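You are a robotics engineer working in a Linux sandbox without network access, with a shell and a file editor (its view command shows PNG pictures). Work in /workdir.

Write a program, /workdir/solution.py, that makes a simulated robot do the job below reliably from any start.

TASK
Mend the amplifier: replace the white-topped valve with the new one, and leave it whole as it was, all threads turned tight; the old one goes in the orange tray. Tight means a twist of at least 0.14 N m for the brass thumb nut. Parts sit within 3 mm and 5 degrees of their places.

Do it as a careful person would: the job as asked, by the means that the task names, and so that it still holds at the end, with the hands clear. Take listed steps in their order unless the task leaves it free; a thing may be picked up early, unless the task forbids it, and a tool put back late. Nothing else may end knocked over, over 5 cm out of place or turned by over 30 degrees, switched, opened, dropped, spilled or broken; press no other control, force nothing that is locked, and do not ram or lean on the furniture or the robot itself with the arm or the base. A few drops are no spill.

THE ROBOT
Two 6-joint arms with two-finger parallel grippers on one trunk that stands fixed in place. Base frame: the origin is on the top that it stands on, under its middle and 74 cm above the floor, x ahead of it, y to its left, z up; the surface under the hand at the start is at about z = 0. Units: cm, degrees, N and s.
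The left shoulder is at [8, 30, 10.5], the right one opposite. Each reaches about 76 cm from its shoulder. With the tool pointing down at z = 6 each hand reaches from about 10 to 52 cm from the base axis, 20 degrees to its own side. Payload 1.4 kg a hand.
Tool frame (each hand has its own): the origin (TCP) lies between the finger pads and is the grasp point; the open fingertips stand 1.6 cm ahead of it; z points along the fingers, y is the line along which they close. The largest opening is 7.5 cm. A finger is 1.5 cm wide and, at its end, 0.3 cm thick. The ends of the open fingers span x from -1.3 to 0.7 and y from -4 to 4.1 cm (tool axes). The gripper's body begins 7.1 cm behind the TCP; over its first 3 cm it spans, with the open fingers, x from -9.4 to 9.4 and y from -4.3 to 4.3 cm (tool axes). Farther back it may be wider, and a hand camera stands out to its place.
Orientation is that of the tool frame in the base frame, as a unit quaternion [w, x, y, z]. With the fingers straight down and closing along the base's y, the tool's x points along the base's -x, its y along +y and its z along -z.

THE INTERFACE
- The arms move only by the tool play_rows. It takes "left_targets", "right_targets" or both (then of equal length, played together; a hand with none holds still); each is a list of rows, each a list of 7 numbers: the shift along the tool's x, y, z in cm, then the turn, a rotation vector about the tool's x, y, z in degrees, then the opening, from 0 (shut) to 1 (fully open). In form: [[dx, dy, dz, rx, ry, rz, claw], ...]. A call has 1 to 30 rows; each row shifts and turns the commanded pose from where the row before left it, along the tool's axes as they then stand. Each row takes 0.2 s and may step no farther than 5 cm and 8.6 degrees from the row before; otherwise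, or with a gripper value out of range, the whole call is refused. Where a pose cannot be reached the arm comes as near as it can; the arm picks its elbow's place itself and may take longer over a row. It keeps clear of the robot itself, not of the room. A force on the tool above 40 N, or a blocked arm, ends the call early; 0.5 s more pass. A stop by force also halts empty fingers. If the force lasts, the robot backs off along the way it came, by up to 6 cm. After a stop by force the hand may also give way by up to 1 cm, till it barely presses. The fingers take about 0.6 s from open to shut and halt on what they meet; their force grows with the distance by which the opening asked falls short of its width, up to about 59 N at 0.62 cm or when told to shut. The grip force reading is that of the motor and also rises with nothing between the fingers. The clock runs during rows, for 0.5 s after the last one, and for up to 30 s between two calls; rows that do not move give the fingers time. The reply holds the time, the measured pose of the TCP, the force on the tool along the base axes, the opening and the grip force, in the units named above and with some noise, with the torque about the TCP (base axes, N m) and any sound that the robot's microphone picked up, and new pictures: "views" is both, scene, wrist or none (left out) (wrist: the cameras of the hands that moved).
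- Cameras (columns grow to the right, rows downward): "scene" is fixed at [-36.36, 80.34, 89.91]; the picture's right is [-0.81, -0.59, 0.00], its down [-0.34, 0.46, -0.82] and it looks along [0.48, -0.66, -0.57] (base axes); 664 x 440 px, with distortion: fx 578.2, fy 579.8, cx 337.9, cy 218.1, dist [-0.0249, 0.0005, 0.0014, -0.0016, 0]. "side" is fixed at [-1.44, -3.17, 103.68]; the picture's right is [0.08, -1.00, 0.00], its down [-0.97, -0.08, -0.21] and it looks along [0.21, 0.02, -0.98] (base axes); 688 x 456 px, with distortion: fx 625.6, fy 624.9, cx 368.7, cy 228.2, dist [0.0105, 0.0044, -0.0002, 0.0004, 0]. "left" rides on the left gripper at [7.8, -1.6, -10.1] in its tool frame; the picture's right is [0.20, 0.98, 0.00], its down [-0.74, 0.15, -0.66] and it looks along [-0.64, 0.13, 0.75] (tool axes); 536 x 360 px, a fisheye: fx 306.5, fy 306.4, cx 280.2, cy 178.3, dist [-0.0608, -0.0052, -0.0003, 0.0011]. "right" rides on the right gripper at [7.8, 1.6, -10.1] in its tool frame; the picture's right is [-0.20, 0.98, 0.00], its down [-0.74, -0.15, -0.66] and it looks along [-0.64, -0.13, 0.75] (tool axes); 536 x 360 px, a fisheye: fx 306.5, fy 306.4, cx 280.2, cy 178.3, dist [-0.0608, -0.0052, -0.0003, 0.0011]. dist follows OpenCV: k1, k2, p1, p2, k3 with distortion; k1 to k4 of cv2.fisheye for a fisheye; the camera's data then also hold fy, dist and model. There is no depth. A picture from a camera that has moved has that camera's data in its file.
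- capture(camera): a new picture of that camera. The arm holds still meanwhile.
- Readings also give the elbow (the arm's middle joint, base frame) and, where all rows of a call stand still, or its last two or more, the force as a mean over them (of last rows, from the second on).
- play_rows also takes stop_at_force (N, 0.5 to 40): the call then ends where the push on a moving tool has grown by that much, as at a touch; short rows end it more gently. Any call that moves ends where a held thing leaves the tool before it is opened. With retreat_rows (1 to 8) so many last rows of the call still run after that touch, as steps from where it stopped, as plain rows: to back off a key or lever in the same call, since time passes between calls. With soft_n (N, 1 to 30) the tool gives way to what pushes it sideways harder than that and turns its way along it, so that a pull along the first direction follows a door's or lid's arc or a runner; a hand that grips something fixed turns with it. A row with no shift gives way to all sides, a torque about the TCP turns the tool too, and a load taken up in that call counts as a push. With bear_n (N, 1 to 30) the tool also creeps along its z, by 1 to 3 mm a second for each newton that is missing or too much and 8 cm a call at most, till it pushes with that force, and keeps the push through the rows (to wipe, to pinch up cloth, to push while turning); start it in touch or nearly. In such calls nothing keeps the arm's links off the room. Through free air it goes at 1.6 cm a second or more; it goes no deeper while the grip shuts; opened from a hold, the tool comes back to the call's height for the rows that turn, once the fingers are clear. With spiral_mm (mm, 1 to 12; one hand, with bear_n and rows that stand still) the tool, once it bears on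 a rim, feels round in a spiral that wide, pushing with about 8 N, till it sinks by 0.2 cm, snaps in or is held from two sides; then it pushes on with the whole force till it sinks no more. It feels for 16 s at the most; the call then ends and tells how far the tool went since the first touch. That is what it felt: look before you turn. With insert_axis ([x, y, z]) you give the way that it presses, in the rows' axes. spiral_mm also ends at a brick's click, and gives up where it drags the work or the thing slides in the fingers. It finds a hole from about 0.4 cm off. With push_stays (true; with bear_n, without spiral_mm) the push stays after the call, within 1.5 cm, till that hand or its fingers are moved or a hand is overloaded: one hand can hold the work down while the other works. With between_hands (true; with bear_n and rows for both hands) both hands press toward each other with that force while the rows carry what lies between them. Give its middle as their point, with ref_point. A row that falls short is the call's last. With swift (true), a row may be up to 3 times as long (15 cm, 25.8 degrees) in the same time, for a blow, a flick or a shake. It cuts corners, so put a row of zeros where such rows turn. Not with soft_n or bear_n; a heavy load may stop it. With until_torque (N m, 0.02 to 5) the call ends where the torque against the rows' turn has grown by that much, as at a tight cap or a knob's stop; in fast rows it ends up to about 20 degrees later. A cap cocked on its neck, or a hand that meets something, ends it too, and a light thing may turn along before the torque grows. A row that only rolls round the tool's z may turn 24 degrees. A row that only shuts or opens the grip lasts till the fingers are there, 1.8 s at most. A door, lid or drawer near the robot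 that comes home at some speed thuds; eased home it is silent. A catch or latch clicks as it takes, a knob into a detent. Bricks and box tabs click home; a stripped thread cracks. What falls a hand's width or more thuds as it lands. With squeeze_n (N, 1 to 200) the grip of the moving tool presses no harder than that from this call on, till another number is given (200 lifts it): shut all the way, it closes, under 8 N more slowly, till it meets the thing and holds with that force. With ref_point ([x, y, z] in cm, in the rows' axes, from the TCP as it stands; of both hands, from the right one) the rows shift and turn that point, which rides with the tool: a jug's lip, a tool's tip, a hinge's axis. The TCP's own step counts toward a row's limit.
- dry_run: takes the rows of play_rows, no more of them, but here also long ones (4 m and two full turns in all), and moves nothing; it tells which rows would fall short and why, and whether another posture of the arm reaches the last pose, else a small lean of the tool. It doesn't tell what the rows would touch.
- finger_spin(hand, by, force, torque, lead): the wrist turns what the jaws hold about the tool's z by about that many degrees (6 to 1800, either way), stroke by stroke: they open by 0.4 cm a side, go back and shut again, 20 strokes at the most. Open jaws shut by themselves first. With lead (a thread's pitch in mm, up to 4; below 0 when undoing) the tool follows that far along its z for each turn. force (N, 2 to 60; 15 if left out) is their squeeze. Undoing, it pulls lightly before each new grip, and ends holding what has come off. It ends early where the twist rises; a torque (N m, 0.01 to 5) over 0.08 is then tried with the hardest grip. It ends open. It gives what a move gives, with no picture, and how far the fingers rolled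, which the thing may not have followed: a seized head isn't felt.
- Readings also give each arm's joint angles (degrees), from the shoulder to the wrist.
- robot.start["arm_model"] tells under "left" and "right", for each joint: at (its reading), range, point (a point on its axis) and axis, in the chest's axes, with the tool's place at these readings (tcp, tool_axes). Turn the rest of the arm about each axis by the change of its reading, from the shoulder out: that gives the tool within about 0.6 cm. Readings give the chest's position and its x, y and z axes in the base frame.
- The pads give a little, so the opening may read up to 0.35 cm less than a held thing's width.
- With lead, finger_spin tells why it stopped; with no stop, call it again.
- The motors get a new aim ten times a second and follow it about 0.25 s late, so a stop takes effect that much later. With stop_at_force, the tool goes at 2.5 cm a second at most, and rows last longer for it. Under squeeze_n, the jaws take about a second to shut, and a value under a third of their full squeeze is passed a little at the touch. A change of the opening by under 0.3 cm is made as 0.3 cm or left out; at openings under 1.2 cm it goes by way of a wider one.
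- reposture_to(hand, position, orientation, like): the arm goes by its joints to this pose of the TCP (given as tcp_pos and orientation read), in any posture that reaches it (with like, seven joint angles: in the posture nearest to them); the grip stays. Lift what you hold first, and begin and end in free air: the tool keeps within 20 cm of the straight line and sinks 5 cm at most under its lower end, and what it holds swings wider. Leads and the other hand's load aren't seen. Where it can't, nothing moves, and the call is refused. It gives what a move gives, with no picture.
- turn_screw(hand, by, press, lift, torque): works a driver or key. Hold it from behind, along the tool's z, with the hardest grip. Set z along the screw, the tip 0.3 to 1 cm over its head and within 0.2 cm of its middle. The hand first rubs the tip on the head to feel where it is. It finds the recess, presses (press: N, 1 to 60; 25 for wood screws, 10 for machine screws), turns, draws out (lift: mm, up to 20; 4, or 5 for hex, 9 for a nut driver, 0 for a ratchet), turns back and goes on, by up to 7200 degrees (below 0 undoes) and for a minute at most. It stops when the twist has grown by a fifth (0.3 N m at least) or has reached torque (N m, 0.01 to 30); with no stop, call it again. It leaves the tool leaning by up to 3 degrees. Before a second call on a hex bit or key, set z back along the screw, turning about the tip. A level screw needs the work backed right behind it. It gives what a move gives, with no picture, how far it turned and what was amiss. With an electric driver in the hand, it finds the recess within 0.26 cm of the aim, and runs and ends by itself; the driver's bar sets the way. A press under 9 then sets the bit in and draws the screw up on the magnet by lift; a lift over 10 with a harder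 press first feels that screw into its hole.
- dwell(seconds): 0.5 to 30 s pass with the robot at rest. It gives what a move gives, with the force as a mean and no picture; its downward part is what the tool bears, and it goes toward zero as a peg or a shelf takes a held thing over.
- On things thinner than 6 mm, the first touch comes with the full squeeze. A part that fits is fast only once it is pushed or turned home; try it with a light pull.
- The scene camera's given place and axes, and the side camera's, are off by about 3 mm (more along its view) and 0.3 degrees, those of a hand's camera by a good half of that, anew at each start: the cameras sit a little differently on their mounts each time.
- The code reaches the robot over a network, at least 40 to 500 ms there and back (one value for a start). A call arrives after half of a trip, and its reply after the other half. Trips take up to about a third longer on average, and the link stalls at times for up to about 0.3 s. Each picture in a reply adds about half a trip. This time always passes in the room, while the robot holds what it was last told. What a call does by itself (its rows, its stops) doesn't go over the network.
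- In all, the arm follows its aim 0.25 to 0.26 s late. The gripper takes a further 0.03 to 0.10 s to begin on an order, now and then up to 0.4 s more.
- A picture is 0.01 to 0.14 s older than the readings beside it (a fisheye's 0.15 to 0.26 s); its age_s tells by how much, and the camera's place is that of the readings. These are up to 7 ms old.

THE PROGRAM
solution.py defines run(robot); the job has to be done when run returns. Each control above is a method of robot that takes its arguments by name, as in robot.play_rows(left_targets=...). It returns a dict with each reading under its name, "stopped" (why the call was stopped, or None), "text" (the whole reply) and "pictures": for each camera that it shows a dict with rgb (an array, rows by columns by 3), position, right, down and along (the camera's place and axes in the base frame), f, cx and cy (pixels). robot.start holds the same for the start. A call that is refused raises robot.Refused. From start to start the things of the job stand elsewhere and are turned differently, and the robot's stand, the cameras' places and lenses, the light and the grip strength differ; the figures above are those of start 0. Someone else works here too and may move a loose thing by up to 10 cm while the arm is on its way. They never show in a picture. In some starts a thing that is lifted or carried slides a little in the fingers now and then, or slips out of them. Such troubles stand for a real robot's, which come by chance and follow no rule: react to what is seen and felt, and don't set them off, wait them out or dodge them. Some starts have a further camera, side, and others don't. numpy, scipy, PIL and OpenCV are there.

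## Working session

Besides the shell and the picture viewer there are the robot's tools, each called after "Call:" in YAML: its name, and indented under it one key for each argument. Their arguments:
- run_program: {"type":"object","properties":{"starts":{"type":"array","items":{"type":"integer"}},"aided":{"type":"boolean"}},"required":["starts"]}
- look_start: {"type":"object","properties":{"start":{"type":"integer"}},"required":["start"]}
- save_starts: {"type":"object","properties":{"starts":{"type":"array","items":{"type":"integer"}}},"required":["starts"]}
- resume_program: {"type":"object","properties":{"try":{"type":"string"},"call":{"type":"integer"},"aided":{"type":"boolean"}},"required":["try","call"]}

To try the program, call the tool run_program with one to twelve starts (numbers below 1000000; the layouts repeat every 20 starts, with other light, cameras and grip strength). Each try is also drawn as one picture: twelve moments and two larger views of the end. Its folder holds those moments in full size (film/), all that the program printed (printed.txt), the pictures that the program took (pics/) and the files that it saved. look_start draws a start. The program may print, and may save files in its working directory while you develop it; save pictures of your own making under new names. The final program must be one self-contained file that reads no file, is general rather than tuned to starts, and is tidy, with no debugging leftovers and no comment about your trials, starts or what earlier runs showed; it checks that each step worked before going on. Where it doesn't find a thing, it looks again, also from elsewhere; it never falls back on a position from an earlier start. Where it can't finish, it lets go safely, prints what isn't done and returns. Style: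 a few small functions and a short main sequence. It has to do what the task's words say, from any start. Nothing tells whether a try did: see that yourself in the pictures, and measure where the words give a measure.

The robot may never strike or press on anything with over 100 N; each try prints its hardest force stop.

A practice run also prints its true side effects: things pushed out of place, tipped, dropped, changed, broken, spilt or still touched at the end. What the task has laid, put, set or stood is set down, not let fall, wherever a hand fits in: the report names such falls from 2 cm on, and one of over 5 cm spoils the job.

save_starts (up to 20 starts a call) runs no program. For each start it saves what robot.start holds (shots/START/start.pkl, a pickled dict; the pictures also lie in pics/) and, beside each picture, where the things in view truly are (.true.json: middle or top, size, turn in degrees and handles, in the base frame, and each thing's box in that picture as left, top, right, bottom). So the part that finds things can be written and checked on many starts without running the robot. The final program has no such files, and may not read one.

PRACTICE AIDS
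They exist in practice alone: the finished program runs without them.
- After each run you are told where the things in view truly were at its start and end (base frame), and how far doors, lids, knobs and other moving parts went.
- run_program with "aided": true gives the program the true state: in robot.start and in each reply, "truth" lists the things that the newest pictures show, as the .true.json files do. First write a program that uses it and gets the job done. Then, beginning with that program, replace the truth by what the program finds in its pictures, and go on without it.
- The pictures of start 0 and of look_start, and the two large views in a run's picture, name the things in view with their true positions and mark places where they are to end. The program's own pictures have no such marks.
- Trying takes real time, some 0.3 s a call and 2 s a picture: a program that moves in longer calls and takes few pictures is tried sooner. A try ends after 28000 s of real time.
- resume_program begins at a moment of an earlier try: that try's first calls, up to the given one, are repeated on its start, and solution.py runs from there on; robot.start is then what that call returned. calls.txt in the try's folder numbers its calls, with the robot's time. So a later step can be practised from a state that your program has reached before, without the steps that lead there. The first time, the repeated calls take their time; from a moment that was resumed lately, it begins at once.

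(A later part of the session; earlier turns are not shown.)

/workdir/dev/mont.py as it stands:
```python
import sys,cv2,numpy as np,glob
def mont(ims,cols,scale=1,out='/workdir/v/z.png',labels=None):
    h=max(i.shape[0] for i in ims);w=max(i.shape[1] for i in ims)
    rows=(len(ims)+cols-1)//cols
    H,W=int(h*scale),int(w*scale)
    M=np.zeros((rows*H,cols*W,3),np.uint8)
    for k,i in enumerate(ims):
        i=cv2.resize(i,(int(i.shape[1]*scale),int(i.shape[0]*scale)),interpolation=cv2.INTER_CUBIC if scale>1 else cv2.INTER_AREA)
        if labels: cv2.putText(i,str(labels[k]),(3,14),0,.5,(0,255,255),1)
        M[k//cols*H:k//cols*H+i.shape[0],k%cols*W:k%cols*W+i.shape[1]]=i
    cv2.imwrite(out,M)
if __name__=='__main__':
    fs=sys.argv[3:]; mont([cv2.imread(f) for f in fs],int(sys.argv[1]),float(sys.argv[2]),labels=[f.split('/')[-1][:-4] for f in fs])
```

```bash
cd /workdir; cat src/g_world.py src/h_find.py
```

```text
# ---------------------------------------------------------------- the room

PAD = np.array([-0.2, 0.0, 1.0])
AROUND = np.arange(0, 360, 15)
NUT_GRIP = np.array([0.0, 0.0, 0.95])
FLAT = np.array([1.0, 1.0, 0.0, 0.0, 0.0, 8.0])
IN_FINGERS = np.array([0.025, 0.01, 0.06, 0.3, 1.0, 0.7])


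def grips_at(point, yaws, tilts):
    """Tool poses from above with the pads at a point, the camera towards each yaw and lowered by each tilt."""
    return np.array([pose(point, UP * yaw) @ pose(r=(180, 0, 0)) @ pose(r=(0, -tilt, 0)) @ pose(-PAD)
                     for tilt in tilts for yaw in yaws])


def lying(radius, middle):
    """The pose of a round thing on its side."""
    return pose(UP * radius, (0, 90, 0)) @ pose(UP * -middle)


class World:
    """The robot, its last reading and what is known of the things around it.

    A thing has `rests`, the poses in which it can lie on the table. One that is handled also has `grips`, its `width`
    between the fingers, the `lift` that frees it, the `ends` at which it is fitted and `balls` that fill it.
    """

    def __init__(self, robot):
        self.robot, self.reading, self.belief = robot, dict(robot.start), Belief()
        self.things, self.rng = [], np.random.default_rng(0)
        self.amplifier = self.add("amplifier", amplifier_solids(), rests=[pose((0, -3.2, 0))])
        self.tray = self.add("tray", tray_solids(), rests=[turned(angle) for angle in (0, 60, 120)])
        self.holder = self.add("valve holder", holder_solids(), rests=[pose()], round=True)
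        self.guard = self.add("guard", guard_solids(), rests=[pose(UP * GUARD_DEPTH)], width=5.2, lift=3.3,
                              grips=grips_at(UP * -0.42, (0, 180), range(-10, 31, 5)), ends=[(x, 0, 0) for x in STUDS],
                              balls=np.array([(x, y, -0.7, 0.7) for x in np.linspace(-10.5, 10.5, 15) for y in (-2, 2)]))
        nut = dict(rests=[pose(), pose(UP * 1.46, (180, 0, 0))] + [turned(a) @ lying(1.03, 0.8) for a in AROUND[::3]],
                   width=2.1, lift=1.9, grips=grips_at(NUT_GRIP, AROUND, range(-180, 180, 9)), ends=[UP * 0],
                   balls=np.array([(0, 0, 0.75, 1.1)]), round=True)
        self.nuts = [self.add("thumb nut", nut_solids(), stud=x, **nut) for x in STUDS]
        across = [sign * tilt for sign in (-1, 1) for tilt in range(60, 140, 15)]
        valve = dict(rests=[turned(a) @ lying(1.47, 5.2) for a in (0, 180)], width=2.9, lift=3.6, ends=[UP * 0], keyed=True,
                     grips=np.vstack([grips_at(UP * 7.3, AROUND, range(10, 51, 8)), grips_at(UP * 3.0, AROUND, across)]),
                     balls=np.array([(0, 0, 0.9, 1)] + [(0, 0, z, 1.5) for z in (2.4, 3.8, 5.2, 6.7, 8.1)]))
        self.valves = [self.add("valve", valve_solids("glass"), seat=pose((x, 0, SEAT_Z), UP * -90), **valve) for x in SOCKETS]
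        self.new, self.old = self.add("new valve", valve_solids("getter"), **valve), None
        self.arms = [Arm(self, "left"), Arm(self, "right")]
        self.hands = [arm.hand for arm in self.arms]
        self.cameras = [Thing(name, [], self.belief) for name in ("scene", "side") if name in robot.start["pictures"]]
        for camera in self.cameras:
            camera.put(camera_pose(robot.start["pictures"][camera.name]), [0.25, 0.25, 0.5, 0.25, 0.25, 0.25])
        self.heights = np.full(GRID[::2, ::2, 0].shape, TALLEST)
        self.clutter = np.full((1, 1, 1), 50.0)

    def add(self, name, solids, **traits):
        self.things.append(Thing(name, solids, self.belief, **traits))
        return self.things[-1]

    def call(self, control, **arguments):
        reply = getattr(self.robot, control)(**arguments)
        self.reading.update(reply)
        for arm in self.arms:
            arm.update()
        self.trace(control, arguments, reply)  # DEV
        return reply

    def other(self, arm):
        return self.arms[arm is self.arms[0]]

    def placed(self):
        return [thing for thing in self.things if thing.local is not None]

    def scene(self):
        return self.placed() + self.hands

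    def assembly(self):
        return [thing for thing in self.placed() if self.amplifier in (thing, thing.parent)]

    def view(self, camera, picture=None):
        picture = picture or self.call("capture", camera=camera.name)["pictures"][camera.name]
        balls = [arm.limbs() if camera is arm.camera else arm.filled()[20:] for arm in self.arms]
        return View(picture, camera, np.vstack([MAST, *balls]) * [1, 1, 1, 0.9])

    def match(self, view, things):
        """Fit things to a view. Returns those that it shows, with the share of outline found; others change nothing."""
        things, saved = list(dict.fromkeys(things)), self.belief.save()
        while things:
            shares, lengths = np.transpose(fit(view, things, self.scene(), self.belief))
            self.note(view, things, shares, lengths)  # DEV
            if shares[lengths >= 10].min(initial=1) > 0.42:
                view.eye = view.camera.pose()
                return {thing: share for thing, share, length in zip(things, shares, lengths) if length >= 10}
            self.belief.restore(saved)
            things.pop(np.argmin(shares + (lengths < 10)))
        return {}

    def doubt(self, thing, much):
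        """Allow for a thing having slid in the fingers or on the table."""
        if thing.parent in self.arms:
            thing.loosen(IN_FINGERS * much, thing.parent.tool() @ pose(PAD))
        else:
            (thing.parent or thing).loosen(FLAT * 0.04 * much, pose(thing.middle()))

    def confirm(self, arm, thing):
        """Look at a thing again, together with the amplifier. Returns all that was seen."""
        view, trials = self.view(arm.camera), []
        for loose in {self.amplifier, self.guard} & set(self.assembly()):
            loose.loosen(FLAT * 0.015)
        saved = self.belief.save()
        for much in (0.3, 9):
            self.belief.restore(saved)
            self.doubt(thing, much)
            seen = self.match(view, self.assembly() + [thing])
            trials.append((seen.get(thing, 0) - 0.015 * much, seen, self.belief.save()))
            if trials[0][0] > 0.85:
                break
        _, seen, saved = max(trials, key=lambda trial: trial[0])
        self.belief.restore(saved)
        if thing not in seen:
            raise Failed(f"the {thing.name} is not where it was")
        return seen

    def chart(self, views):
        """Map all that is neither bare table nor a known thing as clutter."""
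        for view in views:
            self.heights = carve(self.heights, view)
        self.heights[self.distance(GRID[::2, ::2] + UP * 1.5, clutter=False) < 1.5] = 0
        free = np.arange(45) >= ndimage.grey_opening(self.heights, 2)[..., None]
        self.clutter = ndimage.distance_transform_edt(free) - 0.5

    def distance(self, points, ignore=(), clutter=True):
        """How far points are from the things and the clutter."""
        flat = points.reshape(-1, 3)
        least = ndimage.map_coordinates(self.clutter, (flat - GRID[0, 0]).T, order=1, mode="nearest") + 50 * (not clutter)
        for thing in self.placed():
            if thing not in ignore:
                local = apply(inv(thing.pose()), flat)
                close = np.flatnonzero(np.einsum("ij,ij->i", local, local) < (norm(thing.corners()).max() + 7) ** 2)
                for solid in (s for s in thing.solids if s.hard and len(close)):
                    near = close[norm(local[close] - solid.centre) < solid.radius + 7]
                    least[near] = np.minimum(least[near], solid.distance(local[near]))
        return least.reshape(points.shape[:-1])


# ---------------------------------------------------------------- finding things

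SPOTS = np.array([(36, 22, 0), (20, 20, 0), (40, 4, 0), (20, -20, 0), (36, -22, 0), (40, -4, 0), (10, 0, 0), (28, 38, 0), (28, -38, 0)])


def viewpoint(arm, target, distance, direction):
    """The best posture for looking at a point from about this direction, and a score for it."""
    rng = arm.world.rng
    along = unit(unit(direction) + rng.normal(size=(900, 3)) * 0.3)
    right = unit(np.cross(along, rng.normal(size=(900, 3))))
    eyes = np.array([pose(target - a * distance, np.c_[r, np.cross(a, r), a]) for a, r in zip(along, right)])
    T = eyes @ pose(r=(-12, 0, 0)) @ inv(arm.camera.relative())
    sight = arm.world.distance(target - along[:, None] * np.arange(7, distance, 2)[:, None], clutter=False).min(1)
    q = np.nan_to_num(arm.solve(T))
    cramped = (arm.margin(T) < 2.5) | (apply(T, arm.bulk()[:, :3])[..., 2].min(1) < 8.5)
    score = 3 * along @ unit(direction) + np.minimum(sight, 3) / 3 - norm(q - arm.joints) / 600 - 9 * cramped
    return q[score.argmax()], score.max()


def look_at(world, target, distance, direction=-UP, arms=None):
    """A view of a point with the camera of a free hand."""
    choices = [(*viewpoint(arm, target, distance, direction), arm) for arm in arms or world.arms if not arm.held]
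    posture, score, arm = max(choices, key=lambda choice: choice[1])
    if score > 0:
        world.other(arm).travel(REST)
        arm.opening = OPEN
        arm.travel(posture)
    return world.view(arm.camera)


def survey(world, spots, fixed=True):
    """Views of the table by the fixed cameras and from above some spots, for finding things in them."""
    views = []
    for view in itertools.chain(map(world.view, world.cameras * fixed), (look_at(world, spot, 32) for spot in spots)):
        world.match(view, world.assembly())
        view.depth = depth_image(view, world.scene())
        views.append(view)
        world.chart([view])
    return views


def recognise(world, view, thing, poses):
    """Put the thing at the best fitting of some rough poses on the table. True if the view bears it out."""
    saved, trials = world.belief.save(), []
    for T in poses:
        for spread in (1.3, 0.5, 0.3):
            thing.put(T)
            thing.loosen(FLAT * spread, pose(thing.middle()))
            (share, length), = fit(view, [thing], world.scene(), world.belief)
            T = thing.pose()
            world.belief.restore(saved)
        trials.append((share * length / (length + 10), T))
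    P("recognise", thing.name, [round(float(t[0]), 2) for t in trials])  # DEV
    score, T = max(trials, key=lambda trial: trial[0])
    thing.put(T)
    thing.loosen(FLAT * 0.3, pose(thing.middle()))
    if score < (0.33 if thing is world.amplifier else 0.48):
        return False
    world.match(view, [thing])
    return True


def identify(world, thing, views):
    """Take a close look at the likely places of a thing until it is found."""
    for place in candidates(views, thing):
        thing.local = None
        size = norm(np.ptp(thing.corners(), axis=0))
        direction = place[:3, 0] * 0.6 * thing.round - UP
        close = views[:len(world.cameras)] if thing is world.amplifier else [look_at(world, place[:3, 3], 20 + size / 2, direction)]
        if any(recognise(world, view, thing, place @ thing.rests) for view in close):
            world.chart(close)
            return True
    thing.local = None
    return False


def find_roll(world, valve):
    """Find how a lying valve is turned about its axis, from three views of its pins."""
    scores, scene = np.zeros(60), [valve, *world.hands]
    for side in (-0.35, 0, 0.35):
        axis, tips = valve.pose()[:3, 2:].T
        view = look_at(world, tips, 22, 0.6 * axis + side * np.cross(UP, axis) - UP)
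        world.doubt(valve, 5)
        if not world.match(view, [valve]):
            raise Failed(f"the {valve.name} is not where it was")
        local, saved = valve.relative(), world.belief.save()
        for k in range(60):
            valve.put(local @ turned(6 * k))
            world.doubt(valve, 3)
            fit(view, [valve], scene, world.belief)
            scores[k] += roll_score(view, valve, scene)
            world.belief.restore(saved)
        valve.put(local)
        P("roll", sorted(((round(v), 6 * k) for k, v in enumerate(scores) if v >= max(scores[k - 1], scores[k - 59])), reverse=True)[:4], (inv(valve.pose()) @ view.eye)[:3, 3])  # DEV
    valve.put(local @ turned(6 * scores.argmax()), [0, 0, 0, 0, 0, 4])
    world.doubt(valve, 5)


def locate(world, thing):
    """Look for a thing on the table, first round where it was last."""
    last = pose(SPOTS[6]) if thing.local is None else thing.pose()
    spots = [last[:3, 3] * [1, 1, 0], *sorted(SPOTS, key=lambda spot: norm(spot - last[:3, 3]))]
    thing.local, thing.parent, views = None, None, []
    for part in (spots[:1], spots[1:4], spots[4:]):
        views += survey(world, part, fixed=not views)
        if identify(world, thing, views):
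            if thing is world.guard and thing.pose()[:3, 0] @ last[:3, 0] < 0:
                thing.put(thing.pose() @ turned(180), FLAT * 0.2)
            return
    raise Failed(f"the {thing.name} is nowhere to be seen")


def still_seated(world, thing):
    """Whether a look from one of two sides shows the thing in its place on the amplifier."""
    ways = world.amplifier.pose()[:3, 1] * [[0.6], [-0.6]] - UP
    return any(thing in world.match(look_at(world, thing.middle(), 23, way), world.assembly()) for way in ways)


def white_in_tray(world):
    """Whether a look into the tray shows the white top of the old valve."""
    view = look_at(world, world.tray.middle(), 27)
    world.doubt(world.tray, 10)
    if not world.match(view, [world.tray]):
        raise Failed("the tray is not where it was")
    inside = apply(world.tray.pose(), np.mgrid[-3.5:3.6:0.25, -5.5:5.6:0.25, 2.5:3].reshape(3, -1).T)
    brightness, redness, _, depth = view.probe(np.dstack([view.tones, depth_image(view, world.hands)]), inside)[0].T
    area = np.sum((redness < 0.2) & (brightness > np.median(brightness)) & (depth > 20)) * 0.25 ** 2
    P("white area", area)  # DEV
    return area > 2.5


def find_amplifier(world):
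    """Find the amplifier with the fixed cameras, swinging the arms aside where they hide it."""
    parts = {thing: thing.relative() for thing in world.assembly()[1:]}
    for swing in (0, -30, 25):
        for thing in (world.amplifier, *parts):
            thing.local = None
        for arm in world.arms:
            arm.travel(REST + np.eye(6)[0] * swing)
        if identify(world, world.amplifier, survey(world, [])):
            for thing, place in parts.items():
                thing.put(place, FLAT * 0.02, world.amplifier)
            return
    raise Failed("the amplifier is nowhere to be seen")


def calibrate(world, arm):
    """Learn the errors of an arm from views of the amplifier."""
    inward = -np.sign(arm.chain.points[0, 1])
    views = ((0.5, 0.5 * inward, -1), (0, 0, -1), (-0.4, 0.5 * inward, -1))
    found = [world.match(look_at(world, world.amplifier.middle(), 29, direction, [arm]), world.assembly()) for direction in views]
    if sum(world.amplifier in seen for seen in found) < 2:
        raise Failed(f"the {arm.side} camera does not see the amplifier")


def look_round(world):
    find_amplifier(world)
    world.guard.put(pose(UP * GUARD_Z), FLAT * 0.03, world.amplifier)
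    for nut in world.nuts:
        nut.put(pose((nut.stud, 0, GUARD_Z)), FLAT * 0.02, world.amplifier)
    for valve in world.valves:
        valve.put(valve.seat, parent=world.amplifier)
    for arm in world.arms[::-1]:
        calibrate(world, arm)
    views = survey(world, SPOTS[:6])
    identify(world, world.holder, views)
    for thing in (world.new, world.tray):
        if not identify(world, thing, views):
            locate(world, thing)


def wake(world):
    """Learn the cameras' colours and mounts from the first pictures, and draw the hands back and up."""
    for camera in world.cameras + [arm.camera for arm in world.arms]:
        picture = world.robot.start["pictures"][camera.name]
        camera.cast = colour_cast(world.view(camera, picture))
        if camera.parent:
            world.match(world.view(camera, picture), [camera.parent.hand])
        else:
            world.heights = carve(world.heights, world.view(camera, picture))
    for arm in world.arms:
        arm.slide(pose((-8, 0, 2)) @ arm.tool(), 2)
        arm.travel(REST)
```

```bash
cd /workdir; cat src/i_handle.py src/j_nuts.py
```

```text
# ---------------------------------------------------------------- handling things

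SQUEEZE, GAP = 25, 1.4


def comfort(margin):
    """A score for clearances: room counts only up to a comfortable amount, and none rules a choice out."""
    return np.where(margin > 0, -2 * np.exp(-np.maximum(margin, 0)), -np.inf)


def best(scores):
    return np.unravel_index(np.argmax(scores), np.shape(scores))


def rate(arm, thing, T):
    """Scores for tool poses at which a thing is taken or put down from above."""
    margin = arm.margin(raised(T, 0.6 * (thing is arm.held)), thing.width + GAP, [thing])
    fine = margin > 0
    score = comfort(margin)
    score[fine] += comfort(arm.margin(raised(T[fine], thing.lift), thing.width + GAP, [thing])) / 2
    score[fine] -= norm((arm.solve(T[fine]) - REST) / [500, 500, 500, 900, 300, 500])
    return score


def grip_scores(arm, thing, grips):
    """The grips with which this arm could hold the thing now, and their scores."""
    if thing.parent in arm.world.arms:
        grip = inv(thing.relative())
        alike = (norm(rotvec(grips @ inv(grip))) < 25) & (norm((grips - grip)[:, :3, 3]) < 1.8)
        return grip[None], np.array([0 if thing is arm.held and alike.any() else -np.inf])
    scores = rate(arm, thing, thing.pose() @ grips) - 3 * abs((thing.pose() @ grips)[:, 2, 1])
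    return grips, scores + steep(None, grips) if thing.parent else scores


def plan_direct(arm, thing, goals, grips, liking):
    """(score, arm, grip, goal) for the best way in which one arm brings the thing to one of the goals."""
    grips, scores = grip_scores(arm, thing, grips)
    usable = np.isfinite(scores) | (np.arange(len(scores)) == 0)
    grips = grips[usable]
    scores = scores[usable] + rate(arm, thing, goals[:, None] @ grips) + liking(goals[:, None], grips)
    goal, grip = best(scores)
    return scores[goal, grip], arm, grips[grip], goals[goal]


def plan_handover(giver, thing, goals, grips, liking):
    """(score, giver, its grip, the thing's pose where the hands meet, the other hand's grip)."""
    world, taker, width = giver.world, giver.world.other(giver), thing.width + GAP
    firsts, first_scores = grip_scores(giver, thing, thing.grips)
    second_scores = (rate(taker, thing, goals[:, None] @ grips) + liking(goals[:, None], grips)).max(0)
    a, b = np.argsort(-first_scores)[:40], np.argsort(-second_scores)[:60]
    mine, theirs = giver.bulk(width), taker.bulk(width)
    apart = gaps(apply(firsts[a, None], mine[:, :3]), mine[:, 3], apply(grips[None, b], theirs[:, :3]), theirs[:, 3])
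    pairs = first_scores[a, None] + second_scores[b] + comfort(apart - 0.6)
    meetings = np.array([pose(p, r) for p, r in zip(world.rng.uniform((12, -22, 7), (42, 22, 32), (4000, 3)),
                                                    Rotation.random(4000, world.rng).as_matrix())])
    meetings = meetings[(world.distance(apply(meetings, thing.balls[:, :3]), [thing]) - thing.balls[:, 3]).min(1) > 3]
    plans = [(-np.inf,)]
    for i, j in zip(*np.unravel_index(np.argsort(-pairs, None)[:min(40, np.isfinite(pairs).sum())], pairs.shape)):
        first, second = meetings @ firsts[a[i]], meetings[:, None] @ [grips[b[j]], raised(grips[b[j]], 4.5)]
        room = np.minimum(giver.chain.room(giver.solve(first)), taker.chain.room(taker.solve(second)).min(1))
        for k in sorted(np.flatnonzero(room > 6), key=lambda k: first[k, 2, 3] - min(room[k], 14))[:8]:
            margin = min(giver.margin(first[k] @ [pose(), pose(UP * -4)], width, [thing], taker.limbs(taker.solve(second[k, 0]))).min(),
                         taker.margin(second[k], width, [thing], giver.limbs(giver.solve(first[k]))).min())
            plans.append((pairs[i, j] + comfort(margin - 1.5) - first[k, 2, 3] / 50, giver, firsts[a[i]], meetings[k], grips[b[j]]))
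    return max(plans, key=lambda plan: plan[0])


def clamp(arm, thing, squeeze=SQUEEZE):
    """Shut the fingers on a thing and check its width."""
    if abs(arm.jaws(0, squeeze) - thing.width + 0.15) > 0.4:
        arm.jaws(thing.width + GAP)
        raise Failed(f"the fingers missed the {thing.name}")


def reach(arm, thing, grip, way):
    """Put the open fingers round a thing, coming from this far away (a vector) and looking at it twice."""
    arm.opening = thing.width + GAP
    arm.travel(arm.solve(pose(way) @ thing.pose() @ grip))
    arm.world.confirm(arm, thing)
    arm.settle(pose(way) @ thing.pose() @ grip, within=0.3)
    arm.settle(pose(way * 0.1) @ thing.pose() @ grip, within=0.3)
    arm.world.confirm(arm, thing)
    arm.settle(thing.pose() @ grip, within=0.13)


def take(arm, thing):
    clamp(arm, thing)
    thing.move_to(arm, [0.12, 0.12, 0.12, 1.5, 1.5, 2])
    arm.held = thing


def let_go(arm):
    thing, arm.held = arm.held, None
    thing.move_to(None, [0.2, 0.2, 0.2, 3, 3, 3])
    arm.jaws(thing.width + GAP)


def holding(arm, T):
    """The tool pose that brings the held thing to a pose."""
    return T @ inv(arm.held.relative())


def pull_out(arm):
    """Pull the held valve straight up, ever harder, until it is out of its socket."""
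    start = arm.tool()
    for height in np.arange(0.8, 7, 0.4):
        arm.run_rows(arm.solve(np.array([raised(start, height - 0.2), raised(start, height)])))
        P("pull %.1f" % height, arm.tool()[:3, 3] - start[:3, 3], rotvec(inv(start) @ arm.tool()), arm.read("force"))  # DEV
        if arm.tool()[2, 3] > start[2, 3] + PIN_LENGTH:
            return


def pick(arm, thing, grip):
    world, plugged = arm.world, thing.keyed and thing.parent
    world.other(arm).travel(REST)
    reach(arm, thing, grip, UP * thing.lift)
    take(arm, thing)
    above = raised(arm.tool(), thing.lift)
    if plugged:
        pull_out(arm)
    arm.slide(above, 0.4)
    world.confirm(arm, thing)


def hand_over(giver, thing, meeting, grip):
    taker = giver.world.other(giver)
    taker.travel(REST)
    giver.travel(giver.solve(holding(giver, meeting)))
    giver.world.confirm(giver, thing)
    reach(taker, thing, grip, thing.pose()[:3, 2] * 4.5)
    take(taker, thing)
    giver.held = None
    giver.jaws(thing.width + GAP)
    giver.slide(giver.tool() @ pose(UP * -4))
    giver.travel(REST)
    giver.world.confirm(taker, thing)


def bring(world, thing, goals, grips, liking, may_turn=True):
    """Get a thing into a hand with one of these grips, so that it can go to one of the goals. Returns arm and goal."""
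    for _ in range(6):
        if thing is world.new and not thing.parent:
            find_roll(world, thing)
        score, arm, grip, goal = max((plan_direct(arm, thing, goals, grips, liking) for arm in world.arms), key=lambda plan: plan[0])
        P("direct", thing.name, "%.2f" % score, arm.side, grip[:3, 3], "tilt %.0f" % (180 - lean(grip)), goal[:3, 3], "lean %.0f" % lean(goal))  # DEV
        if np.isfinite(score) and arm.held:
            return arm, goal
        if np.isfinite(score):
            pick(arm, thing, grip)
            continue
        plans = [plan_handover(arm, thing, goals, grips, liking) for arm in world.arms if thing.keyed]
        score, *plan = max(plans, key=lambda plan: plan[0], default=[score])
        P("handover", score, plan and (plan[0].side, "tilt %.0f cam %.1f" % (180 - lean(plan[1]), plan[1][2, 0]), plan[2][:3, 3], plan[2][:3, 2], "tilt %.0f yaw %.0f" % (180 - lean(plan[3]), heading(plan[3][:3, 0]))))  # DEV
        if np.isfinite(score) and plan[0].held:
            hand_over(plan[0], thing, *plan[2:])
        elif np.isfinite(score):
            pick(plan[0], thing, plan[1])
        elif may_turn:
            park(world, thing, goals[0, :3, 3])
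        else:
            break
    raise Failed(f"no way to bring the {thing.name} to its place")


def set_down(arm, place):
    thing = arm.held
    arm.settle(holding(arm, raised(place, 0.6)), within=0.2)
    arm.slide(holding(arm, raised(place, -0.1)), 0.25)
    let_go(arm)
    arm.slide(raised(arm.tool(), thing.lift))


def carry(arm, place):
    """Carry the held thing to above a pose."""
    arm.travel(arm.solve(holding(arm, raised(place, arm.held.lift))))
    return arm.world.confirm(arm, arm.held)


def park(world, thing, near):
    """Lay a thing on a free piece of the table near a point, the right way up if that can be done."""
    def gap(places):
        return (world.distance(apply(places, thing.balls[:, :3]), [thing]) - thing.balls[:, 3]).min(-1)

    def liking(places, grips):
        return np.minimum(gap(places), 7) / 5 - norm(places[..., :2, 3] - near[:2]) / 30 + 5 * places[..., 2, 2]

    rng, rolls = world.rng, AROUND if thing.round or thing.keyed else [0]
    places = np.array([pose(rng.uniform((10, -40, 0), (45, 40, 0))) @ turned(rng.uniform(0, 360))
                       @ thing.rests[k % 2 * rng.integers(len(thing.rests))] @ turned(rng.choice(rolls)) for k in range(4000)])
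    arm, place = bring(world, thing, places[gap(places) > 1.5][:700], thing.grips, liking, may_turn=False)
    carry(arm, place)
    set_down(arm, place)
    if not recognise(world, world.view(arm.camera), thing, [place]):
        raise Failed(f"the {thing.name} did not stay where it was put")


def line_up(arm, seat, within=0.07):
    """Bring the held thing to a pose on the amplifier, as the camera sees both."""
    world, thing = arm.world, arm.held
    for _ in range(4):
        arm.settle(holding(arm, world.amplifier.pose() @ seat), thing.relative()[:3, 3], within * 0.8, 8)
        error = misfit(arm, thing, seat)
        if norm(error[:3, 3] * [1, 1, 0.4]) < within and norm(rotvec(error)) < 1:
            break


def misfit(arm, thing, seat):
    """The pose of a thing, seen anew, in the frame of its seat on the amplifier."""
    if not set(arm.world.confirm(arm, thing)) & set(arm.world.assembly()):
        raise Failed("the amplifier is not where it was")
    error = inv(arm.world.amplifier.pose() @ seat) @ thing.pose()
    P("   misfit", error[:3, 3], rotvec(error), arm.read("force"))  # DEV
    return error


def lower_onto(arm, seat, rim, enough):
    """Lower the held thing onto its seat until it is below the height `enough`; off its mark it stops at `rim`."""
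    world, thing = arm.world, arm.held
    carry(arm, world.amplifier.pose() @ seat)
    for attempt in range(14):
        aside = pose(turned(137.5 * attempt)[:3, 0] * 0.06 * np.sqrt(max(0, attempt - 1)))
        line_up(arm, aside @ raised(seat, rim + 0.3))
        arm.slide(holding(arm, world.amplifier.pose() @ aside @ raised(seat, rim - 0.9)), 0.15)
        height = apply(misfit(arm, thing, seat), thing.ends)[:, 2].max()
        P(" lowered", thing.name, attempt, round(height, 2))  # DEV
        if height < enough:
            return
        if thing.round:
            sight = thing.middle() - arm.camera.pose()[:3, 3]
            thing.local = pose(sight @ arm.tool()[:3, :3] / sight[2] * (rim - height) * 0.7) @ thing.local
        arm.slide(raised(arm.tool(), 0.5), 0.25)
    raise Failed(f"the {thing.name} does not go in")


def leave_seated(arm, seat):
    """Check that the held thing sits in its place on the amplifier, let go of it and see that it stays."""
    thing = arm.held
    if apply(misfit(arm, thing, seat), thing.ends)[:, 2].max() > 0.3:
        raise Failed(f"the {thing.name} does not sit in its place")
    let_go(arm)
    thing.put(seat, FLAT * 0.05, arm.world.amplifier)
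    arm.slide(raised(arm.tool(), thing.lift))
    if norm(apply(misfit(arm, thing, seat), thing.ends) - thing.ends).max() > 0.25:
        raise Failed(f"the {thing.name} did not stay in its place")


def steep(goals, grips):
    """A liking for grips with the wrist right above the thing, so that pulling and pushing do not bend it."""
    off = norm(grips[:, 2, :3] - unit([-0.22, 0, -1]))
    return np.where(off < 0.33, -20 * off ** 2, -np.inf)


# ---------------------------------------------------------------- the thumb nuts

PITCH, THREAD, TIGHT = 0.1, 0.6, 0.22
STROKE_STEP = 8
UPRIGHT_GRIPS = grips_at(NUT_GRIP, AROUND, (9, 13, 17, 21, 26))


def stroke_grips(arm, nut):
    """The longest reachable row of grips round a nut, counterclockwise, in the nut's frame."""
    grips = np.array([grips_at(NUT_GRIP, range(0, 360, STROKE_STEP), [tilt]) for tilt in range(0, 19, 3)])
    fine = arm.margin(nut.pose() @ grips, nut.width + GAP, [nut, arm.world.guard]) > 0.2
    runs = [(k, run) for k, row in enumerate(fine) for run, in ndimage.find_objects(ndimage.label(np.tile(row, 2))[0])]
    k, run = max(runs, key=lambda r: r[1].stop - r[1].start - r[0], default=(0, slice(0)))
    return np.vstack([grips[k], grips[k]])[run]


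def come_to_nut(world, nut):
    """Put the open fingers of the arm that can turn a nut farthest round it. Returns the arm and its grip."""
    arm = max(world.arms, key=lambda arm: len(stroke_grips(arm, nut)) - norm(arm.chain.points[0] - nut.middle()) / 3)
    apart = norm(UPRIGHT_GRIPS[:, None, :2, 1] - stroke_grips(arm, nut)[:, :2, 1]).min(1, initial=2)
    scores = rate(arm, nut, world.amplifier.pose() @ pose((nut.stud, 0, GUARD_Z + THREAD)) @ UPRIGHT_GRIPS) - 20 * apart
    if scores.max() < -20:
        raise Failed("no hand can turn the thumb nut")
    grip = UPRIGHT_GRIPS[best(scores + steep(None, UPRIGHT_GRIPS))]
    world.other(arm).travel(REST)
    reach(arm, nut, grip, UP * nut.lift)
    return arm, grip


def swing_to(arm, nut, grips, k):
    """Turn the open fingers round the nut to one of the grips, and measure how high the nut stands."""
    here = np.argmin(norm(rotvec(inv(arm.tool()) @ nut.pose() @ grips)))
    arm.jaws(nut.width + GAP)
    arm.run_rows(arm.solve(raised(nut.pose(), 0.1) @ grips[[*range(here, k, 2 if k > here else -2), k]]), swift=True)
    nut.loosen([0.01, 0.01, 0.1, 0, 0, 0])
    arm.world.confirm(arm, nut)
    arm.settle(nut.pose() @ grips[k], within=0.17)
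    P("stroke", arm.side, len(grips), "h %.2f" % (nut.relative()[2, 3] - GUARD_Z), "t", arm.world.reading["time"])  # DEV
    return nut.relative()[2, 3] - GUARD_Z


def stroke(arm, nut, grips, way, squeeze):
    """Turn the nut through the grips, following its thread up (way = 1) or down (way = -1)."""
    clamp(arm, nut, squeeze)
    rise = way * PITCH * STROKE_STEP / 360
    arm.run_rows([arm.solve(raised(nut.pose(), rise * k) @ grips[k]) for k in range(1, len(grips))])


def return_to(arm, nut, grips, grip):
    swing_to(arm, nut, grips, np.argmin(norm(rotvec(inv(grip) @ grips))))
    arm.settle(nut.pose() @ grip, within=0.13)


def comes_off(arm, nut):
    """Try to lift the nut off its stud; if it comes, the arm holds it."""
    place, start = nut.relative(), arm.tool()
    take(arm, nut)
    arm.slide(raised(start, 1.3), 0.3)
    if arm.tool()[2, 3] > start[2, 3] + 0.5:
        return True
    arm.slide(start)
    let_go(arm)
    nut.put(place, FLAT * 0.02, arm.world.amplifier)
    return False


def unscrew(world, nut):
    arm, grip = come_to_nut(world, nut)
    heights = []
    for _ in range(45):
        grips = stroke_grips(arm, nut)
        heights.append(swing_to(arm, nut, grips, 0))
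        stroke(arm, nut, grips, 1, 40 if heights[-1] < 0.2 else SQUEEZE)
        if min(heights[-3:]) > THREAD - 0.13 or len(heights) % 8 == 0 and heights[-1] < heights[-6] + 0.1:
            return_to(arm, nut, grips, grip)
            if comes_off(arm, nut):
                arm.slide(raised(arm.tool(), 0.6))
                return world.confirm(arm, nut)
    raise Failed("the thumb nut does not come off")


def is_tight(arm, nut, grip):
    """Turn the nut on in small steps with a hard grip; the twist shows in how far the soft wrist stays behind."""
    clamp(arm, nut, 45)
    twists = [0]
    for angle in range(3, 50, 3):
        arm.run_rows([arm.solve(nut.pose() @ turned(-angle) @ grip)])
        twists.append(STIFFNESS[5] * (abs(arm.chain.solve(arm.command)[5] - arm.joints[5]) - 0.75))
        P("  twist %.2f" % twists[-1], arm.read("moment"))  # DEV
        if min(twists[-2:]) > TIGHT or angle > 10 and np.mean(twists[-3:]) < 0.06:
            break
    return min(twists[-2:]) > TIGHT


def tighten(world, nut):
    arm, grip = come_to_nut(world, nut)
    for _ in range(40):
        grips = stroke_grips(arm, nut)[::-1]
        if swing_to(arm, nut, grips, 0) < 0.17 and is_tight(arm, nut, grips[0]):
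            return_to(arm, nut, grips, grip)
            arm.slide(raised(arm.tool(), nut.lift + THREAD))
            return
        stroke(arm, nut, grips, -1, 16)
    raise Failed("the thumb nut does not get tight")
```

```bash
cd /workdir; cat src/k_job.py; cat dev/lg.sh dev/rp.py dev/ed.py; tail -5 runs/019_start13/printed.txt; tail -3 runs/019_start13/calls.txt; ls runs/019_start13
```

```text
# ---------------------------------------------------------------- the job

def take_off(world, thing):
    if thing in world.nuts and thing.parent is world.amplifier:
        unscrew(world, thing)
    park(world, thing, thing.middle())


def pick_out_old_valve(world):
    view = look_at(world, world.valves[1].middle(), 26, world.amplifier.pose()[:3, 1] * 0.5 - UP)
    if world.amplifier not in world.match(view, world.assembly()):
        raise Failed("the amplifier is not where it was")
    brightness = [np.median(view.probe(view.tones, apply(valve.pose(), rod(0.8, 7.6, 8.8)))[0][:, 0]) for valve in world.valves]
    P("tops", brightness)  # DEV
    if max(brightness) < np.median(brightness) + 0.1:
        raise Failed("no valve has a white top")
    world.old = world.valves[np.argmax(brightness)]
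    for valve in world.valves:
        valve.solids = valve_solids("white" if valve is world.old else "getter")


def put_in_tray(world, valve):
    def places():
        tipped = np.array([turned(yaw) @ pose(r=(0, -slope, 0)) @ valve.rests[0] @ turned(roll)
                           for yaw in (-110, -90, -70, 70, 90, 110) for slope in (0, 10, 20, 28) for roll in AROUND])
        return world.tray.pose() @ [raised(T, TRAY_FLOOR - apply(T, valve.corners())[:, 2].min()) for T in tipped]

    def liking(goals, grips):
        return -3 * goals[..., 2, 2]

    if valve.parent is not world.tray:
        arm, place = bring(world, valve, places(), valve.grips, liking)
        place = inv(world.tray.pose()) @ place
        carry(arm, world.tray.pose() @ place)
        world.confirm(arm, world.tray)
        set_down(arm, world.tray.pose() @ place)
        find_again(world, valve)
        if valve.parent is not world.tray:
            raise Failed("the old valve did not stay in the tray")


def plug_in(world, valve):
    def liking(goals, grips):
        return steep(goals, grips) - abs(grips[:, 1, 0])

    seat = world.old.seat
    grips = grips_at(UP * 7.3, range(-45, 46, 15), (10, 16, 22, 28))
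    arm, _ = bring(world, valve, world.amplifier.pose() @ [seat], grips, liking)
    lower_onto(arm, seat, PIN_LENGTH, PIN_LENGTH - 0.17)
    for force in range(4, 34, 4):
        arm.press(holding(arm, world.amplifier.pose() @ seat), valve.relative()[:3, 3], -force)
        if misfit(arm, valve, seat)[2, 3] < 0.2:
            break
    arm.press(holding(arm, world.amplifier.pose() @ seat), valve.relative()[:3, 3], -force - 3)
    arm.press(arm.tool(), PAD, 0)
    leave_seated(arm, seat)


def put_guard_on(world, guard):
    seat = pose(UP * GUARD_Z)
    arm, _ = bring(world, guard, world.amplifier.pose() @ [seat], guard.grips, steep)
    lower_onto(arm, seat, STUD_Z - GUARD_Z + 0.2, 1.1)
    arm.slide(holding(arm, world.amplifier.pose() @ raised(seat, -0.1)), 0.2)
    leave_seated(arm, seat)


def put_nut_on(world, nut):
    seat = pose((nut.stud, 0, GUARD_Z + THREAD))
    if nut.parent is not world.amplifier:
        arm, goal = bring(world, nut, world.amplifier.pose() @ seat @ [turned(yaw) for yaw in AROUND], UPRIGHT_GRIPS, steep)
        seat = inv(world.amplifier.pose()) @ goal
        lower_onto(arm, seat, STUD_Z - GUARD_Z - THREAD, 0.25)
        leave_seated(arm, seat)
    tighten(world, nut)


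def withdraw(world):
    """Get the hands clear after a mishap. A thing that is still between the fingers stays there."""
    for arm in sorted(world.arms, key=lambda arm: bool(arm.held)):
        if arm.held and arm.jaws(0, SQUEEZE) < 1:
            let_go(arm)
        if not arm.held and not arm.opening:
            arm.jaws(min(OPEN, arm.read("gripper_width") + GAP))
        arm.retreat()


def find_again(world, thing):
    if thing is world.amplifier:
        find_amplifier(world)
    elif thing.parent in world.arms or thing.parent is world.amplifier and still_seated(world, thing):
        return
    elif thing is world.old and white_in_tray(world):
        thing.put(raised(turned(90), TRAY_FLOOR) @ thing.rests[0], parent=world.tray)
    else:
        locate(world, thing)


def check_places(world, suspects):
    """Look again for the suspects and for each thing through which the fixed cameras now see the table."""
    views = [world.view(camera) for camera in world.cameras]
    for thing in (thing for thing in world.placed() if not thing.parent):
        inner = apply(thing.pose(), [solid.centre for solid in thing.solids if solid.hard and solid.seen])
        if any(np.mean(np.prod(view.probe(bare_table(view), inner), 0)) > 0.3 for view in views):
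            suspects = [thing, *suspects]
    for thing in world.things:
        if thing in suspects:
            find_again(world, thing)


def persist(world, step, *things):
    """Do a step, and after a mishap do it again from where the things then are."""
    for attempt in range(6):
        P("=====", step.__name__, attempt, "t", world.reading["time"], "call", NCALL[0])  # DEV
        try:
            if attempt:
                withdraw(world)
            check_places(world, [world.amplifier, *things] + [world.tray] * (step is put_in_tray) if attempt else [])
            return step(world, *things)
        except (Failed, world.robot.Refused) as error:
            P("MISHAP", error, [(f.name, f.lineno) for f in traceback.extract_tb(error.__traceback__)][1:])  # DEV
            trouble = error
    raise Failed(f"{step.__name__.replace('_', ' ')}: {trouble}")


def mend(world):
    wake(world)
    persist(world, look_round)
    for thing in (*world.nuts, world.guard):
        persist(world, take_off, thing)
    persist(world, pick_out_old_valve)
    persist(world, put_in_tray, world.old)
    persist(world, plug_in, world.new)
    persist(world, put_guard_on, world.guard)
    for nut in world.nuts:
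        persist(world, put_nut_on, nut)


def stand_back(world):
    """Lay down whatever is still in a hand and draw both hands back."""
    for arm in world.arms:
        if arm.held:
            park(world, arm.held, arm.held.middle())
    withdraw(world)


def run(robot):
    world = World(robot)
    try:
        mend(world)
        print("The new valve is in, the guard is on, both nuts are tight and the old valve lies in the tray.")
    except (Failed, robot.Refused) as error:
        print(f"The amplifier is not mended; stopped at {error}.")
    with contextlib.suppress(Failed):
        persist(world, stand_back)
# lg.sh run from-pattern [n] : log without looks
grep -v " look \|^roll" /workdir/runs/$1/log.txt | sed -n "/$2/,\$p" | head -${3:-60} | cut -c1-${4:-170} | sed 's/  */ /g'
"""helpers to replay logged looks offline"""
from lib import *
import os
def run(robot): pass
_cwd=os.getcwd(); os.makedirs('/tmp/rp',exist_ok=True); os.chdir('/tmp/rp')
exec(open('/workdir/dev/hooks.py').read()); os.chdir(_cwd)
def load(run):
    d=glob.glob(f'/workdir/runs/{run}')[0]; n=int(d.split('start')[-1])
    L={e['n']:e for e in pickle.load(open(d+'/log.pkl','rb'))}
    return L,(L[0].get('start') or pickle.load(open(f'/workdir/shots/{n}/start.pkl','rb')))
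def world_at(L,start,n,k=-1):
    class R: pass
    m=n
    while 'fits' not in L[m]: m-=1
    R.start=start; w=World(R); e=L[n]; _restore(w,L[m]['fits'][k]['state']); w.chart([])
    for i in range(m+1,n+1):
        w.reading.update(L[i]['reply'])
        for a in w.arms: a.update()
    if not e['reply'].get('pictures'): return w,None,None
    name,p=list(e['reply']['pictures'].items())[0]
    cam=[c for c in w.cameras+[a.camera for a in w.arms] if c.name==name][0]
    return w,cam.parent,w.view(cam,p)
restore=_restore
def edit(p,*pairs):
    """pairs: (old,new) or ((from,upto),new)"""
    p='/workdir/'+p; s=open(p).read()
    for a,b in pairs:
        if isinstance(a,tuple):
            i=s.index(a[0]); j=s.index(a[1],i) if a[1] else len(s); s=s[:i]+b+s[j:]
        else:
            assert s.count(a)==1,(p,a,s.count(a)); s=s.replace(a,b)
    open(p,'w').write(s)
#556 the new valve is not where it was
#975 the new valve is not where it was
#1369 the new valve does not go in
#1564 the new valve is not where it was
The amplifier is not mended; stopped at plug in: the new valve is not where it was.
1564 2019.6 s capture
1565 2020.5 s capture
1566 2020.8 s capture
calls.txt
film
film.png
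log.txt
pics
printed.txt
solution.py
```

```bash
cd /workdir; tail -8 runs/019_start13/log.txt | cut -c1-300; head -20 runs/019_start13/printed.txt; ls -la runs/019_start13 runs/019_start7 | head -30; ls runs/019_start13/pics | wc -l; df -h /workdir | tail -1
```

```text
   misfit [ 0.16 -0.24 -0.11] [-0.32 -0.55  0.11] [-3.7  4.5 -3.4]
  #1564 look le ampli 0.82/498 valve 0.85/94 valve 0.80/64 valve 0.41/63
  #1564 look le ampli 0.82/498 valve 0.85/94 valve 0.80/64
  #1564 look le ampli 0.81/498 valve 0.85/94 valve 0.81/64 valve 0.42/62
  #1564 look le ampli 0.82/498 valve 0.85/94 valve 0.80/64
MISHAP the new valve is not where it was [('plug_in', 1601), ('lower_onto', 1416), ('line_up', 1396), ('misfit', 1403), ('confirm', 985)]
===== stand_back 0 t 2019.4 call 1564
direct new valve -inf left [ 0.26 -0.24  7.95] tilt 16 [22.7  23.36  1.47] lean 90
#90 the new valve is nowhere to be seen
#394 the valve is not where it was
#426 the new valve is not where it was
#443 the new valve is not where it was
#556 the new valve is not where it was
#975 the new valve is not where it was
#1369 the new valve does not go in
#1564 the new valve is not where it was
The amplifier is not mended; stopped at plug in: the new valve is not where it was.
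runs/019_start13:
total 1744
drwxr-xr-x  4 agent agent    4096 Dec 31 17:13 .
drwxr-xr-x 37 agent agent    4096 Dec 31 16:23 ..
-rw-r--r--  1 agent agent   35258 Jan  1  1970 calls.txt
drwxr-xr-x  2 agent agent    4096 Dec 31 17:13 film
-rw-r--r--  1 agent agent 1545829 Jan  1  1970 film.png
-rw-r--r--  1 agent agent   54313 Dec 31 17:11 log.txt
drwxr-xr-x  2 agent agent   28672 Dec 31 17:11 pics
-rw-r--r--  1 agent agent     390 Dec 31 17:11 printed.txt
-rw-r--r--  1 agent agent   86143 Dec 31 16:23 solution.py

runs/019_start7:
total 157068
drwxr-xr-x  4 agent agent      4096 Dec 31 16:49 .
drwxr-xr-x 37 agent agent      4096 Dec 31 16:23 ..
-rw-r--r--  1 agent agent     16783 Jan  1  1970 calls.txt
drwxr-xr-x  2 agent agent      4096 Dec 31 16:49 film
-rw-r--r--  1 agent agent   1514834 Jan  1  1970 film.png
-rw-r--r--  1 agent agent 159133554 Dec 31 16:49 log.pkl
-rw-r--r--  1 agent agent     29305 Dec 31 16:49 log.txt
drwxr-xr-x  2 agent agent     20480 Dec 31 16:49 pics
-rw-r--r--  1 agent agent       391 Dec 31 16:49 printed.txt
-rw-r--r--  1 agent agent     86143 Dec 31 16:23 solution.py
662
/dev/vda        252G  5.3G   76G   7% /
```

```bash
cd /workdir; for s in 3 4 6 9 12; do echo "--- $s"; grep -n "Traceback" -B6 runs/019_start$s/log.txt | cut -c1-200 | head -9; grep "  File" runs/019_start$s/log.txt | sed 's/.*in //' | tr '\n' ' '; echo; done
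```

```text
--- 3
409-recognise thumb nut [0.53, 0.5, 0.29, 0.48, 0.57, 0.41, 0.22, 0.47, 0.5, 0.36]
410-  #742 look le nut 0.69/26
411-direct thumb nut -inf left [0.35 0.   1.91] tilt 9 [14.46 -5.2  15.4 ] lean 0
412-handover -inf []
413-direct thumb nut -1.35 right [-1.02  0.    0.91] tilt 81 [ 23.38 -31.36   1.03] lean 90
414-  #745 look ri ampli 0.00/0 guard 0.00/0 nut 0.00/0 valve 0.00/0 valve 0.00/0 valve 0.00/0 nut 0.35/52
415:Traceback (most recent call last):
run run mend persist put_nut_on bring park bring pick reach confirm match _note pixels 
--- 4
206-handover -4.755288189884492 ('right', 'tilt 105 cam -1.0', array([ 26.49, -14.53,  15.35]), array([0.27, 0.44, 0.85]), 'tilt 28 yaw -45')
207-  #382 look ri ampli 0.30/37 valve 0.00/0 valve 0.00/0 valve 0.56/80
208-  #382 look ri valve 0.00/0 valve 0.00/0 valve 0.56/80
209-  #382 look ri ampli 0.30/37 valve 0.00/0 valve 0.00/0 valve 0.56/81
210-  #382 look ri valve 0.00/0 valve 0.00/0 valve 0.60/82
211-  #384 look le ampli 0.00/0 valve 0.00/0 valve 0.00/0 valve 0.25/53
212:Traceback (most recent call last):
run run mend persist plug_in bring hand_over reach confirm match _note pixels 
--- 6
158-stroke right 31 h 0.62 t 795.2
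159-  #325 look ri ampli 0.69/217 guard 0.93/289 nut 0.86/57 valve 0.00/0 valve 0.00/0 valve 1.00/2
160-stroke right 31 h 0.62 t 809.8
161-  #331 look ri ampli 0.76/260 guard 0.91/223 valve 0.00/0 valve 0.00/0 valve 0.89/9 nut 0.93/44
162-direct thumb nut 5.24 right [0.55 0.03 1.75] tilt 13 [ 26.05 -28.24   0.  ] lean 0
163-  #333 look ri ampli 0.00/0 guard 0.00/0 valve 0.00/0 valve 0.00/0 valve 0.00/0 nut 0.00/44
164:Traceback (most recent call last):
run run mend persist take_off park carry confirm match _note pixels 
--- 9
121-  #305 look le ampli 0.59/306 guard 1.00/209 nut 0.83/54 nut 1.00/8 valve 0.78/18 valve 0.75/16 valve 0.80/15
122-stroke left 8 h 0.62 t 521.3
123-  #311 look le ampli 0.64/259 guard 0.91/369 nut 0.83/30 valve 0.82/28 valve 0.82/17 valve 0.93/15 nut 0.74/43
124-  #311 look le ampli 0.64/259 guard 0.91/369 nut 0.83/30 valve 0.82/28 valve 0.82/17 valve 0.93/15 nut 0.79/42
125-direct thumb nut 5.02 left [-0.3  -0.33  1.8 ] tilt 18 [43.48 28.75  0.  ] lean 0
126-  #314 look le ampli 0.00/0 guard 0.00/0 nut 0.00/0 valve 0.00/0 valve 0.00/0 valve 0.00/0 nut 0.12/43
127:Traceback (most recent call last):
run run mend persist take_off park carry confirm match _note pixels 
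--- 12
147-direct guard 3.02 right [0.45 0.   0.49] tilt 15 [ 38.33 -24.2    1.4 ] lean 0
148-  #314 look ri ampli 0.86/152 guard 0.95/475 valve 0.00/0 valve 0.00/0 valve 0.00/0
149-  #317 look ri ampli 0.85/111 guard 0.96/628 valve 0.00/0 valve 0.00/0 valve 0.00/0
150-  #322 look ri ampli 0.93/74 valve 0.00/0 valve 0.00/0 valve 0.00/0 guard 0.90/646
151-direct guard 4.72 right [0.51 0.   0.39] tilt 15 [ 38.33 -24.2    1.4 ] lean 0
152-  #324 look ri ampli 0.00/0 valve 0.00/0 valve 0.00/0 valve 0.00/0 guard 0.21/653
153:Traceback (most recent call last):
run run mend persist take_off park carry confirm match _note pixels 
```

```bash
cd /workdir/dev; cat show.py moved.py lib.py; python3 show.py 019_start6 2 1 - 331 333; cp ../v/z.png ../v/z1.png; python3 show.py 019_start9 2 1 - 311 314; cp ../v/z.png ../v/z2.png; python3 show.py 019_start12 2 1 - 322 324; python3 -c "
import cv2,numpy as np
cv2.imwrite('/workdir/v/z.png',np.vstack([cv2.imread('/workdir/v/'+f) for f in ('z1.png','z2.png','z.png')]))"
```

```text
"""show.py run cols scale crop|- call numbers... (suffix r: raw)"""
from lib import *
L={e['n']:e for e in pickle.load(open(glob.glob(f'/workdir/runs/{sys.argv[1]}/log.pkl')[0],'rb'))}
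crop=None if sys.argv[4]=='-' else eval(sys.argv[4]); ims=[]
for n in sys.argv[5:]:
    e=L[int(n.rstrip('r'))]; p=list(e['reply']['pictures'].values())[0]; f=e.get('fits',[dict(uv=[],good=[])])[-1]
    ims.append(draw(p['rgb'],[] if n.endswith('r') else f['uv'],f['good'],float(sys.argv[3]),crop))
mont(ims,int(sys.argv[2]),labels=sys.argv[5:])
"""moved.py run [min cm]: when things moved, by the logged truth"""
import sys,glob,pickle,numpy as np
d=glob.glob(f'/workdir/runs/{sys.argv[1]}')[0]; thr=float(sys.argv[2]) if len(sys.argv)>2 else .25
only=sys.argv[3:] 
L=pickle.load(open(d+'/log.pkl','rb')); last={}; t=0
for e in L:
    r=e.get('reply') or e.get('start') or {}; t=r.get('time',t)
    by={}
    for x in r.get('truth',[]):
        if 'centre' in x: by.setdefault(x['name'],[]).append(x)
    for name,xs in by.items():
        if only and not any(o in name for o in only): continue
        if not only and name in('valve','brass thumb nut','valve guard','white-topped valve') or 'knob' in name: continue
        for x in xs:
            old=last.setdefault(name,[]); c=np.array(x['centre'])
            k=min(range(len(old)),key=lambda k:np.linalg.norm(old[k][0]-c),default=None)
            if k is None or np.linalg.norm(old[k][0]-c)>thr:
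                if k is not None and e['n']: print('#%d t%.0f'%(e['n'],t),name,c,x.get('yaw'),x.get('tilt'),'| nearest',old[k][0],'seen at #%d'%old[k][1])
                old.append([c,e['n']])
            else: old[k][1]=e['n']
import glob,pickle,sys,time
sys.path.insert(0,'/workdir/dev')
for f in sorted(glob.glob('/workdir/src/[a-y]*.py')): exec(compile(open(f).read(),f,'exec'))
from mont import mont
np.set_printoptions(precision=2, suppress=True, linewidth=200)
def rpose(r,h):
    w,x,y,z=r[h+'_orientation']; return pose(r[h+'_tcp_pos'],Rotation.from_quat([x,y,z,w]).as_matrix())
def cpose(p): return pose(p['position'],Rotation.from_matrix(np.array([p['right'],p['down'],p['along']]).T).as_matrix())
def amp_truth(tr):
    g=[t for t in tr if t['name']=='valve amplifier'][0]; yaw=g['yaw']
    n=[np.array(t['centre']) for t in tr if t['name']=='brass thumb nut' and abs(t['centre'][2]-15.5)<.15]
    if len(n)==2:
        d=n[0]-n[1]; y=np.degrees(np.arctan2(d[1],d[0])); yaw=yaw+np.clip((y-yaw+90)%180-90,-.5,.5)
    return pose([*g['centre'][:2],0],[0,0,yaw])@pose((0,-3.2,0))
def draw(rgb,uv,good,s=2,crop=None):
    im=(255*(np.clip(rgb[:,:,::-1],0,255)/255.)**.75).astype(np.uint8); o=np.zeros(2)
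    if crop is not None:
        x0,y0,x1,y1=map(int,crop); im=im[y0:y1,x0:x1]; o=np.array([x0,y0])
    im=cv2.resize(im,None,fx=s,fy=s,interpolation=cv2.INTER_CUBIC)
    for p,g in zip(uv,good): cv2.circle(im,tuple(np.round(((p-o+.5)*s-.5)*8).astype(int).tolist()),7,(0,255,0) if g else (255,0,255),-1,cv2.LINE_AA,3)
    return im
def overlay(view,s=2,crop=None):
    o,miss,trust=view.last
    return draw(view.rgb,o.pixels(),(abs(miss)<1)&(trust>.2),s,crop)
```

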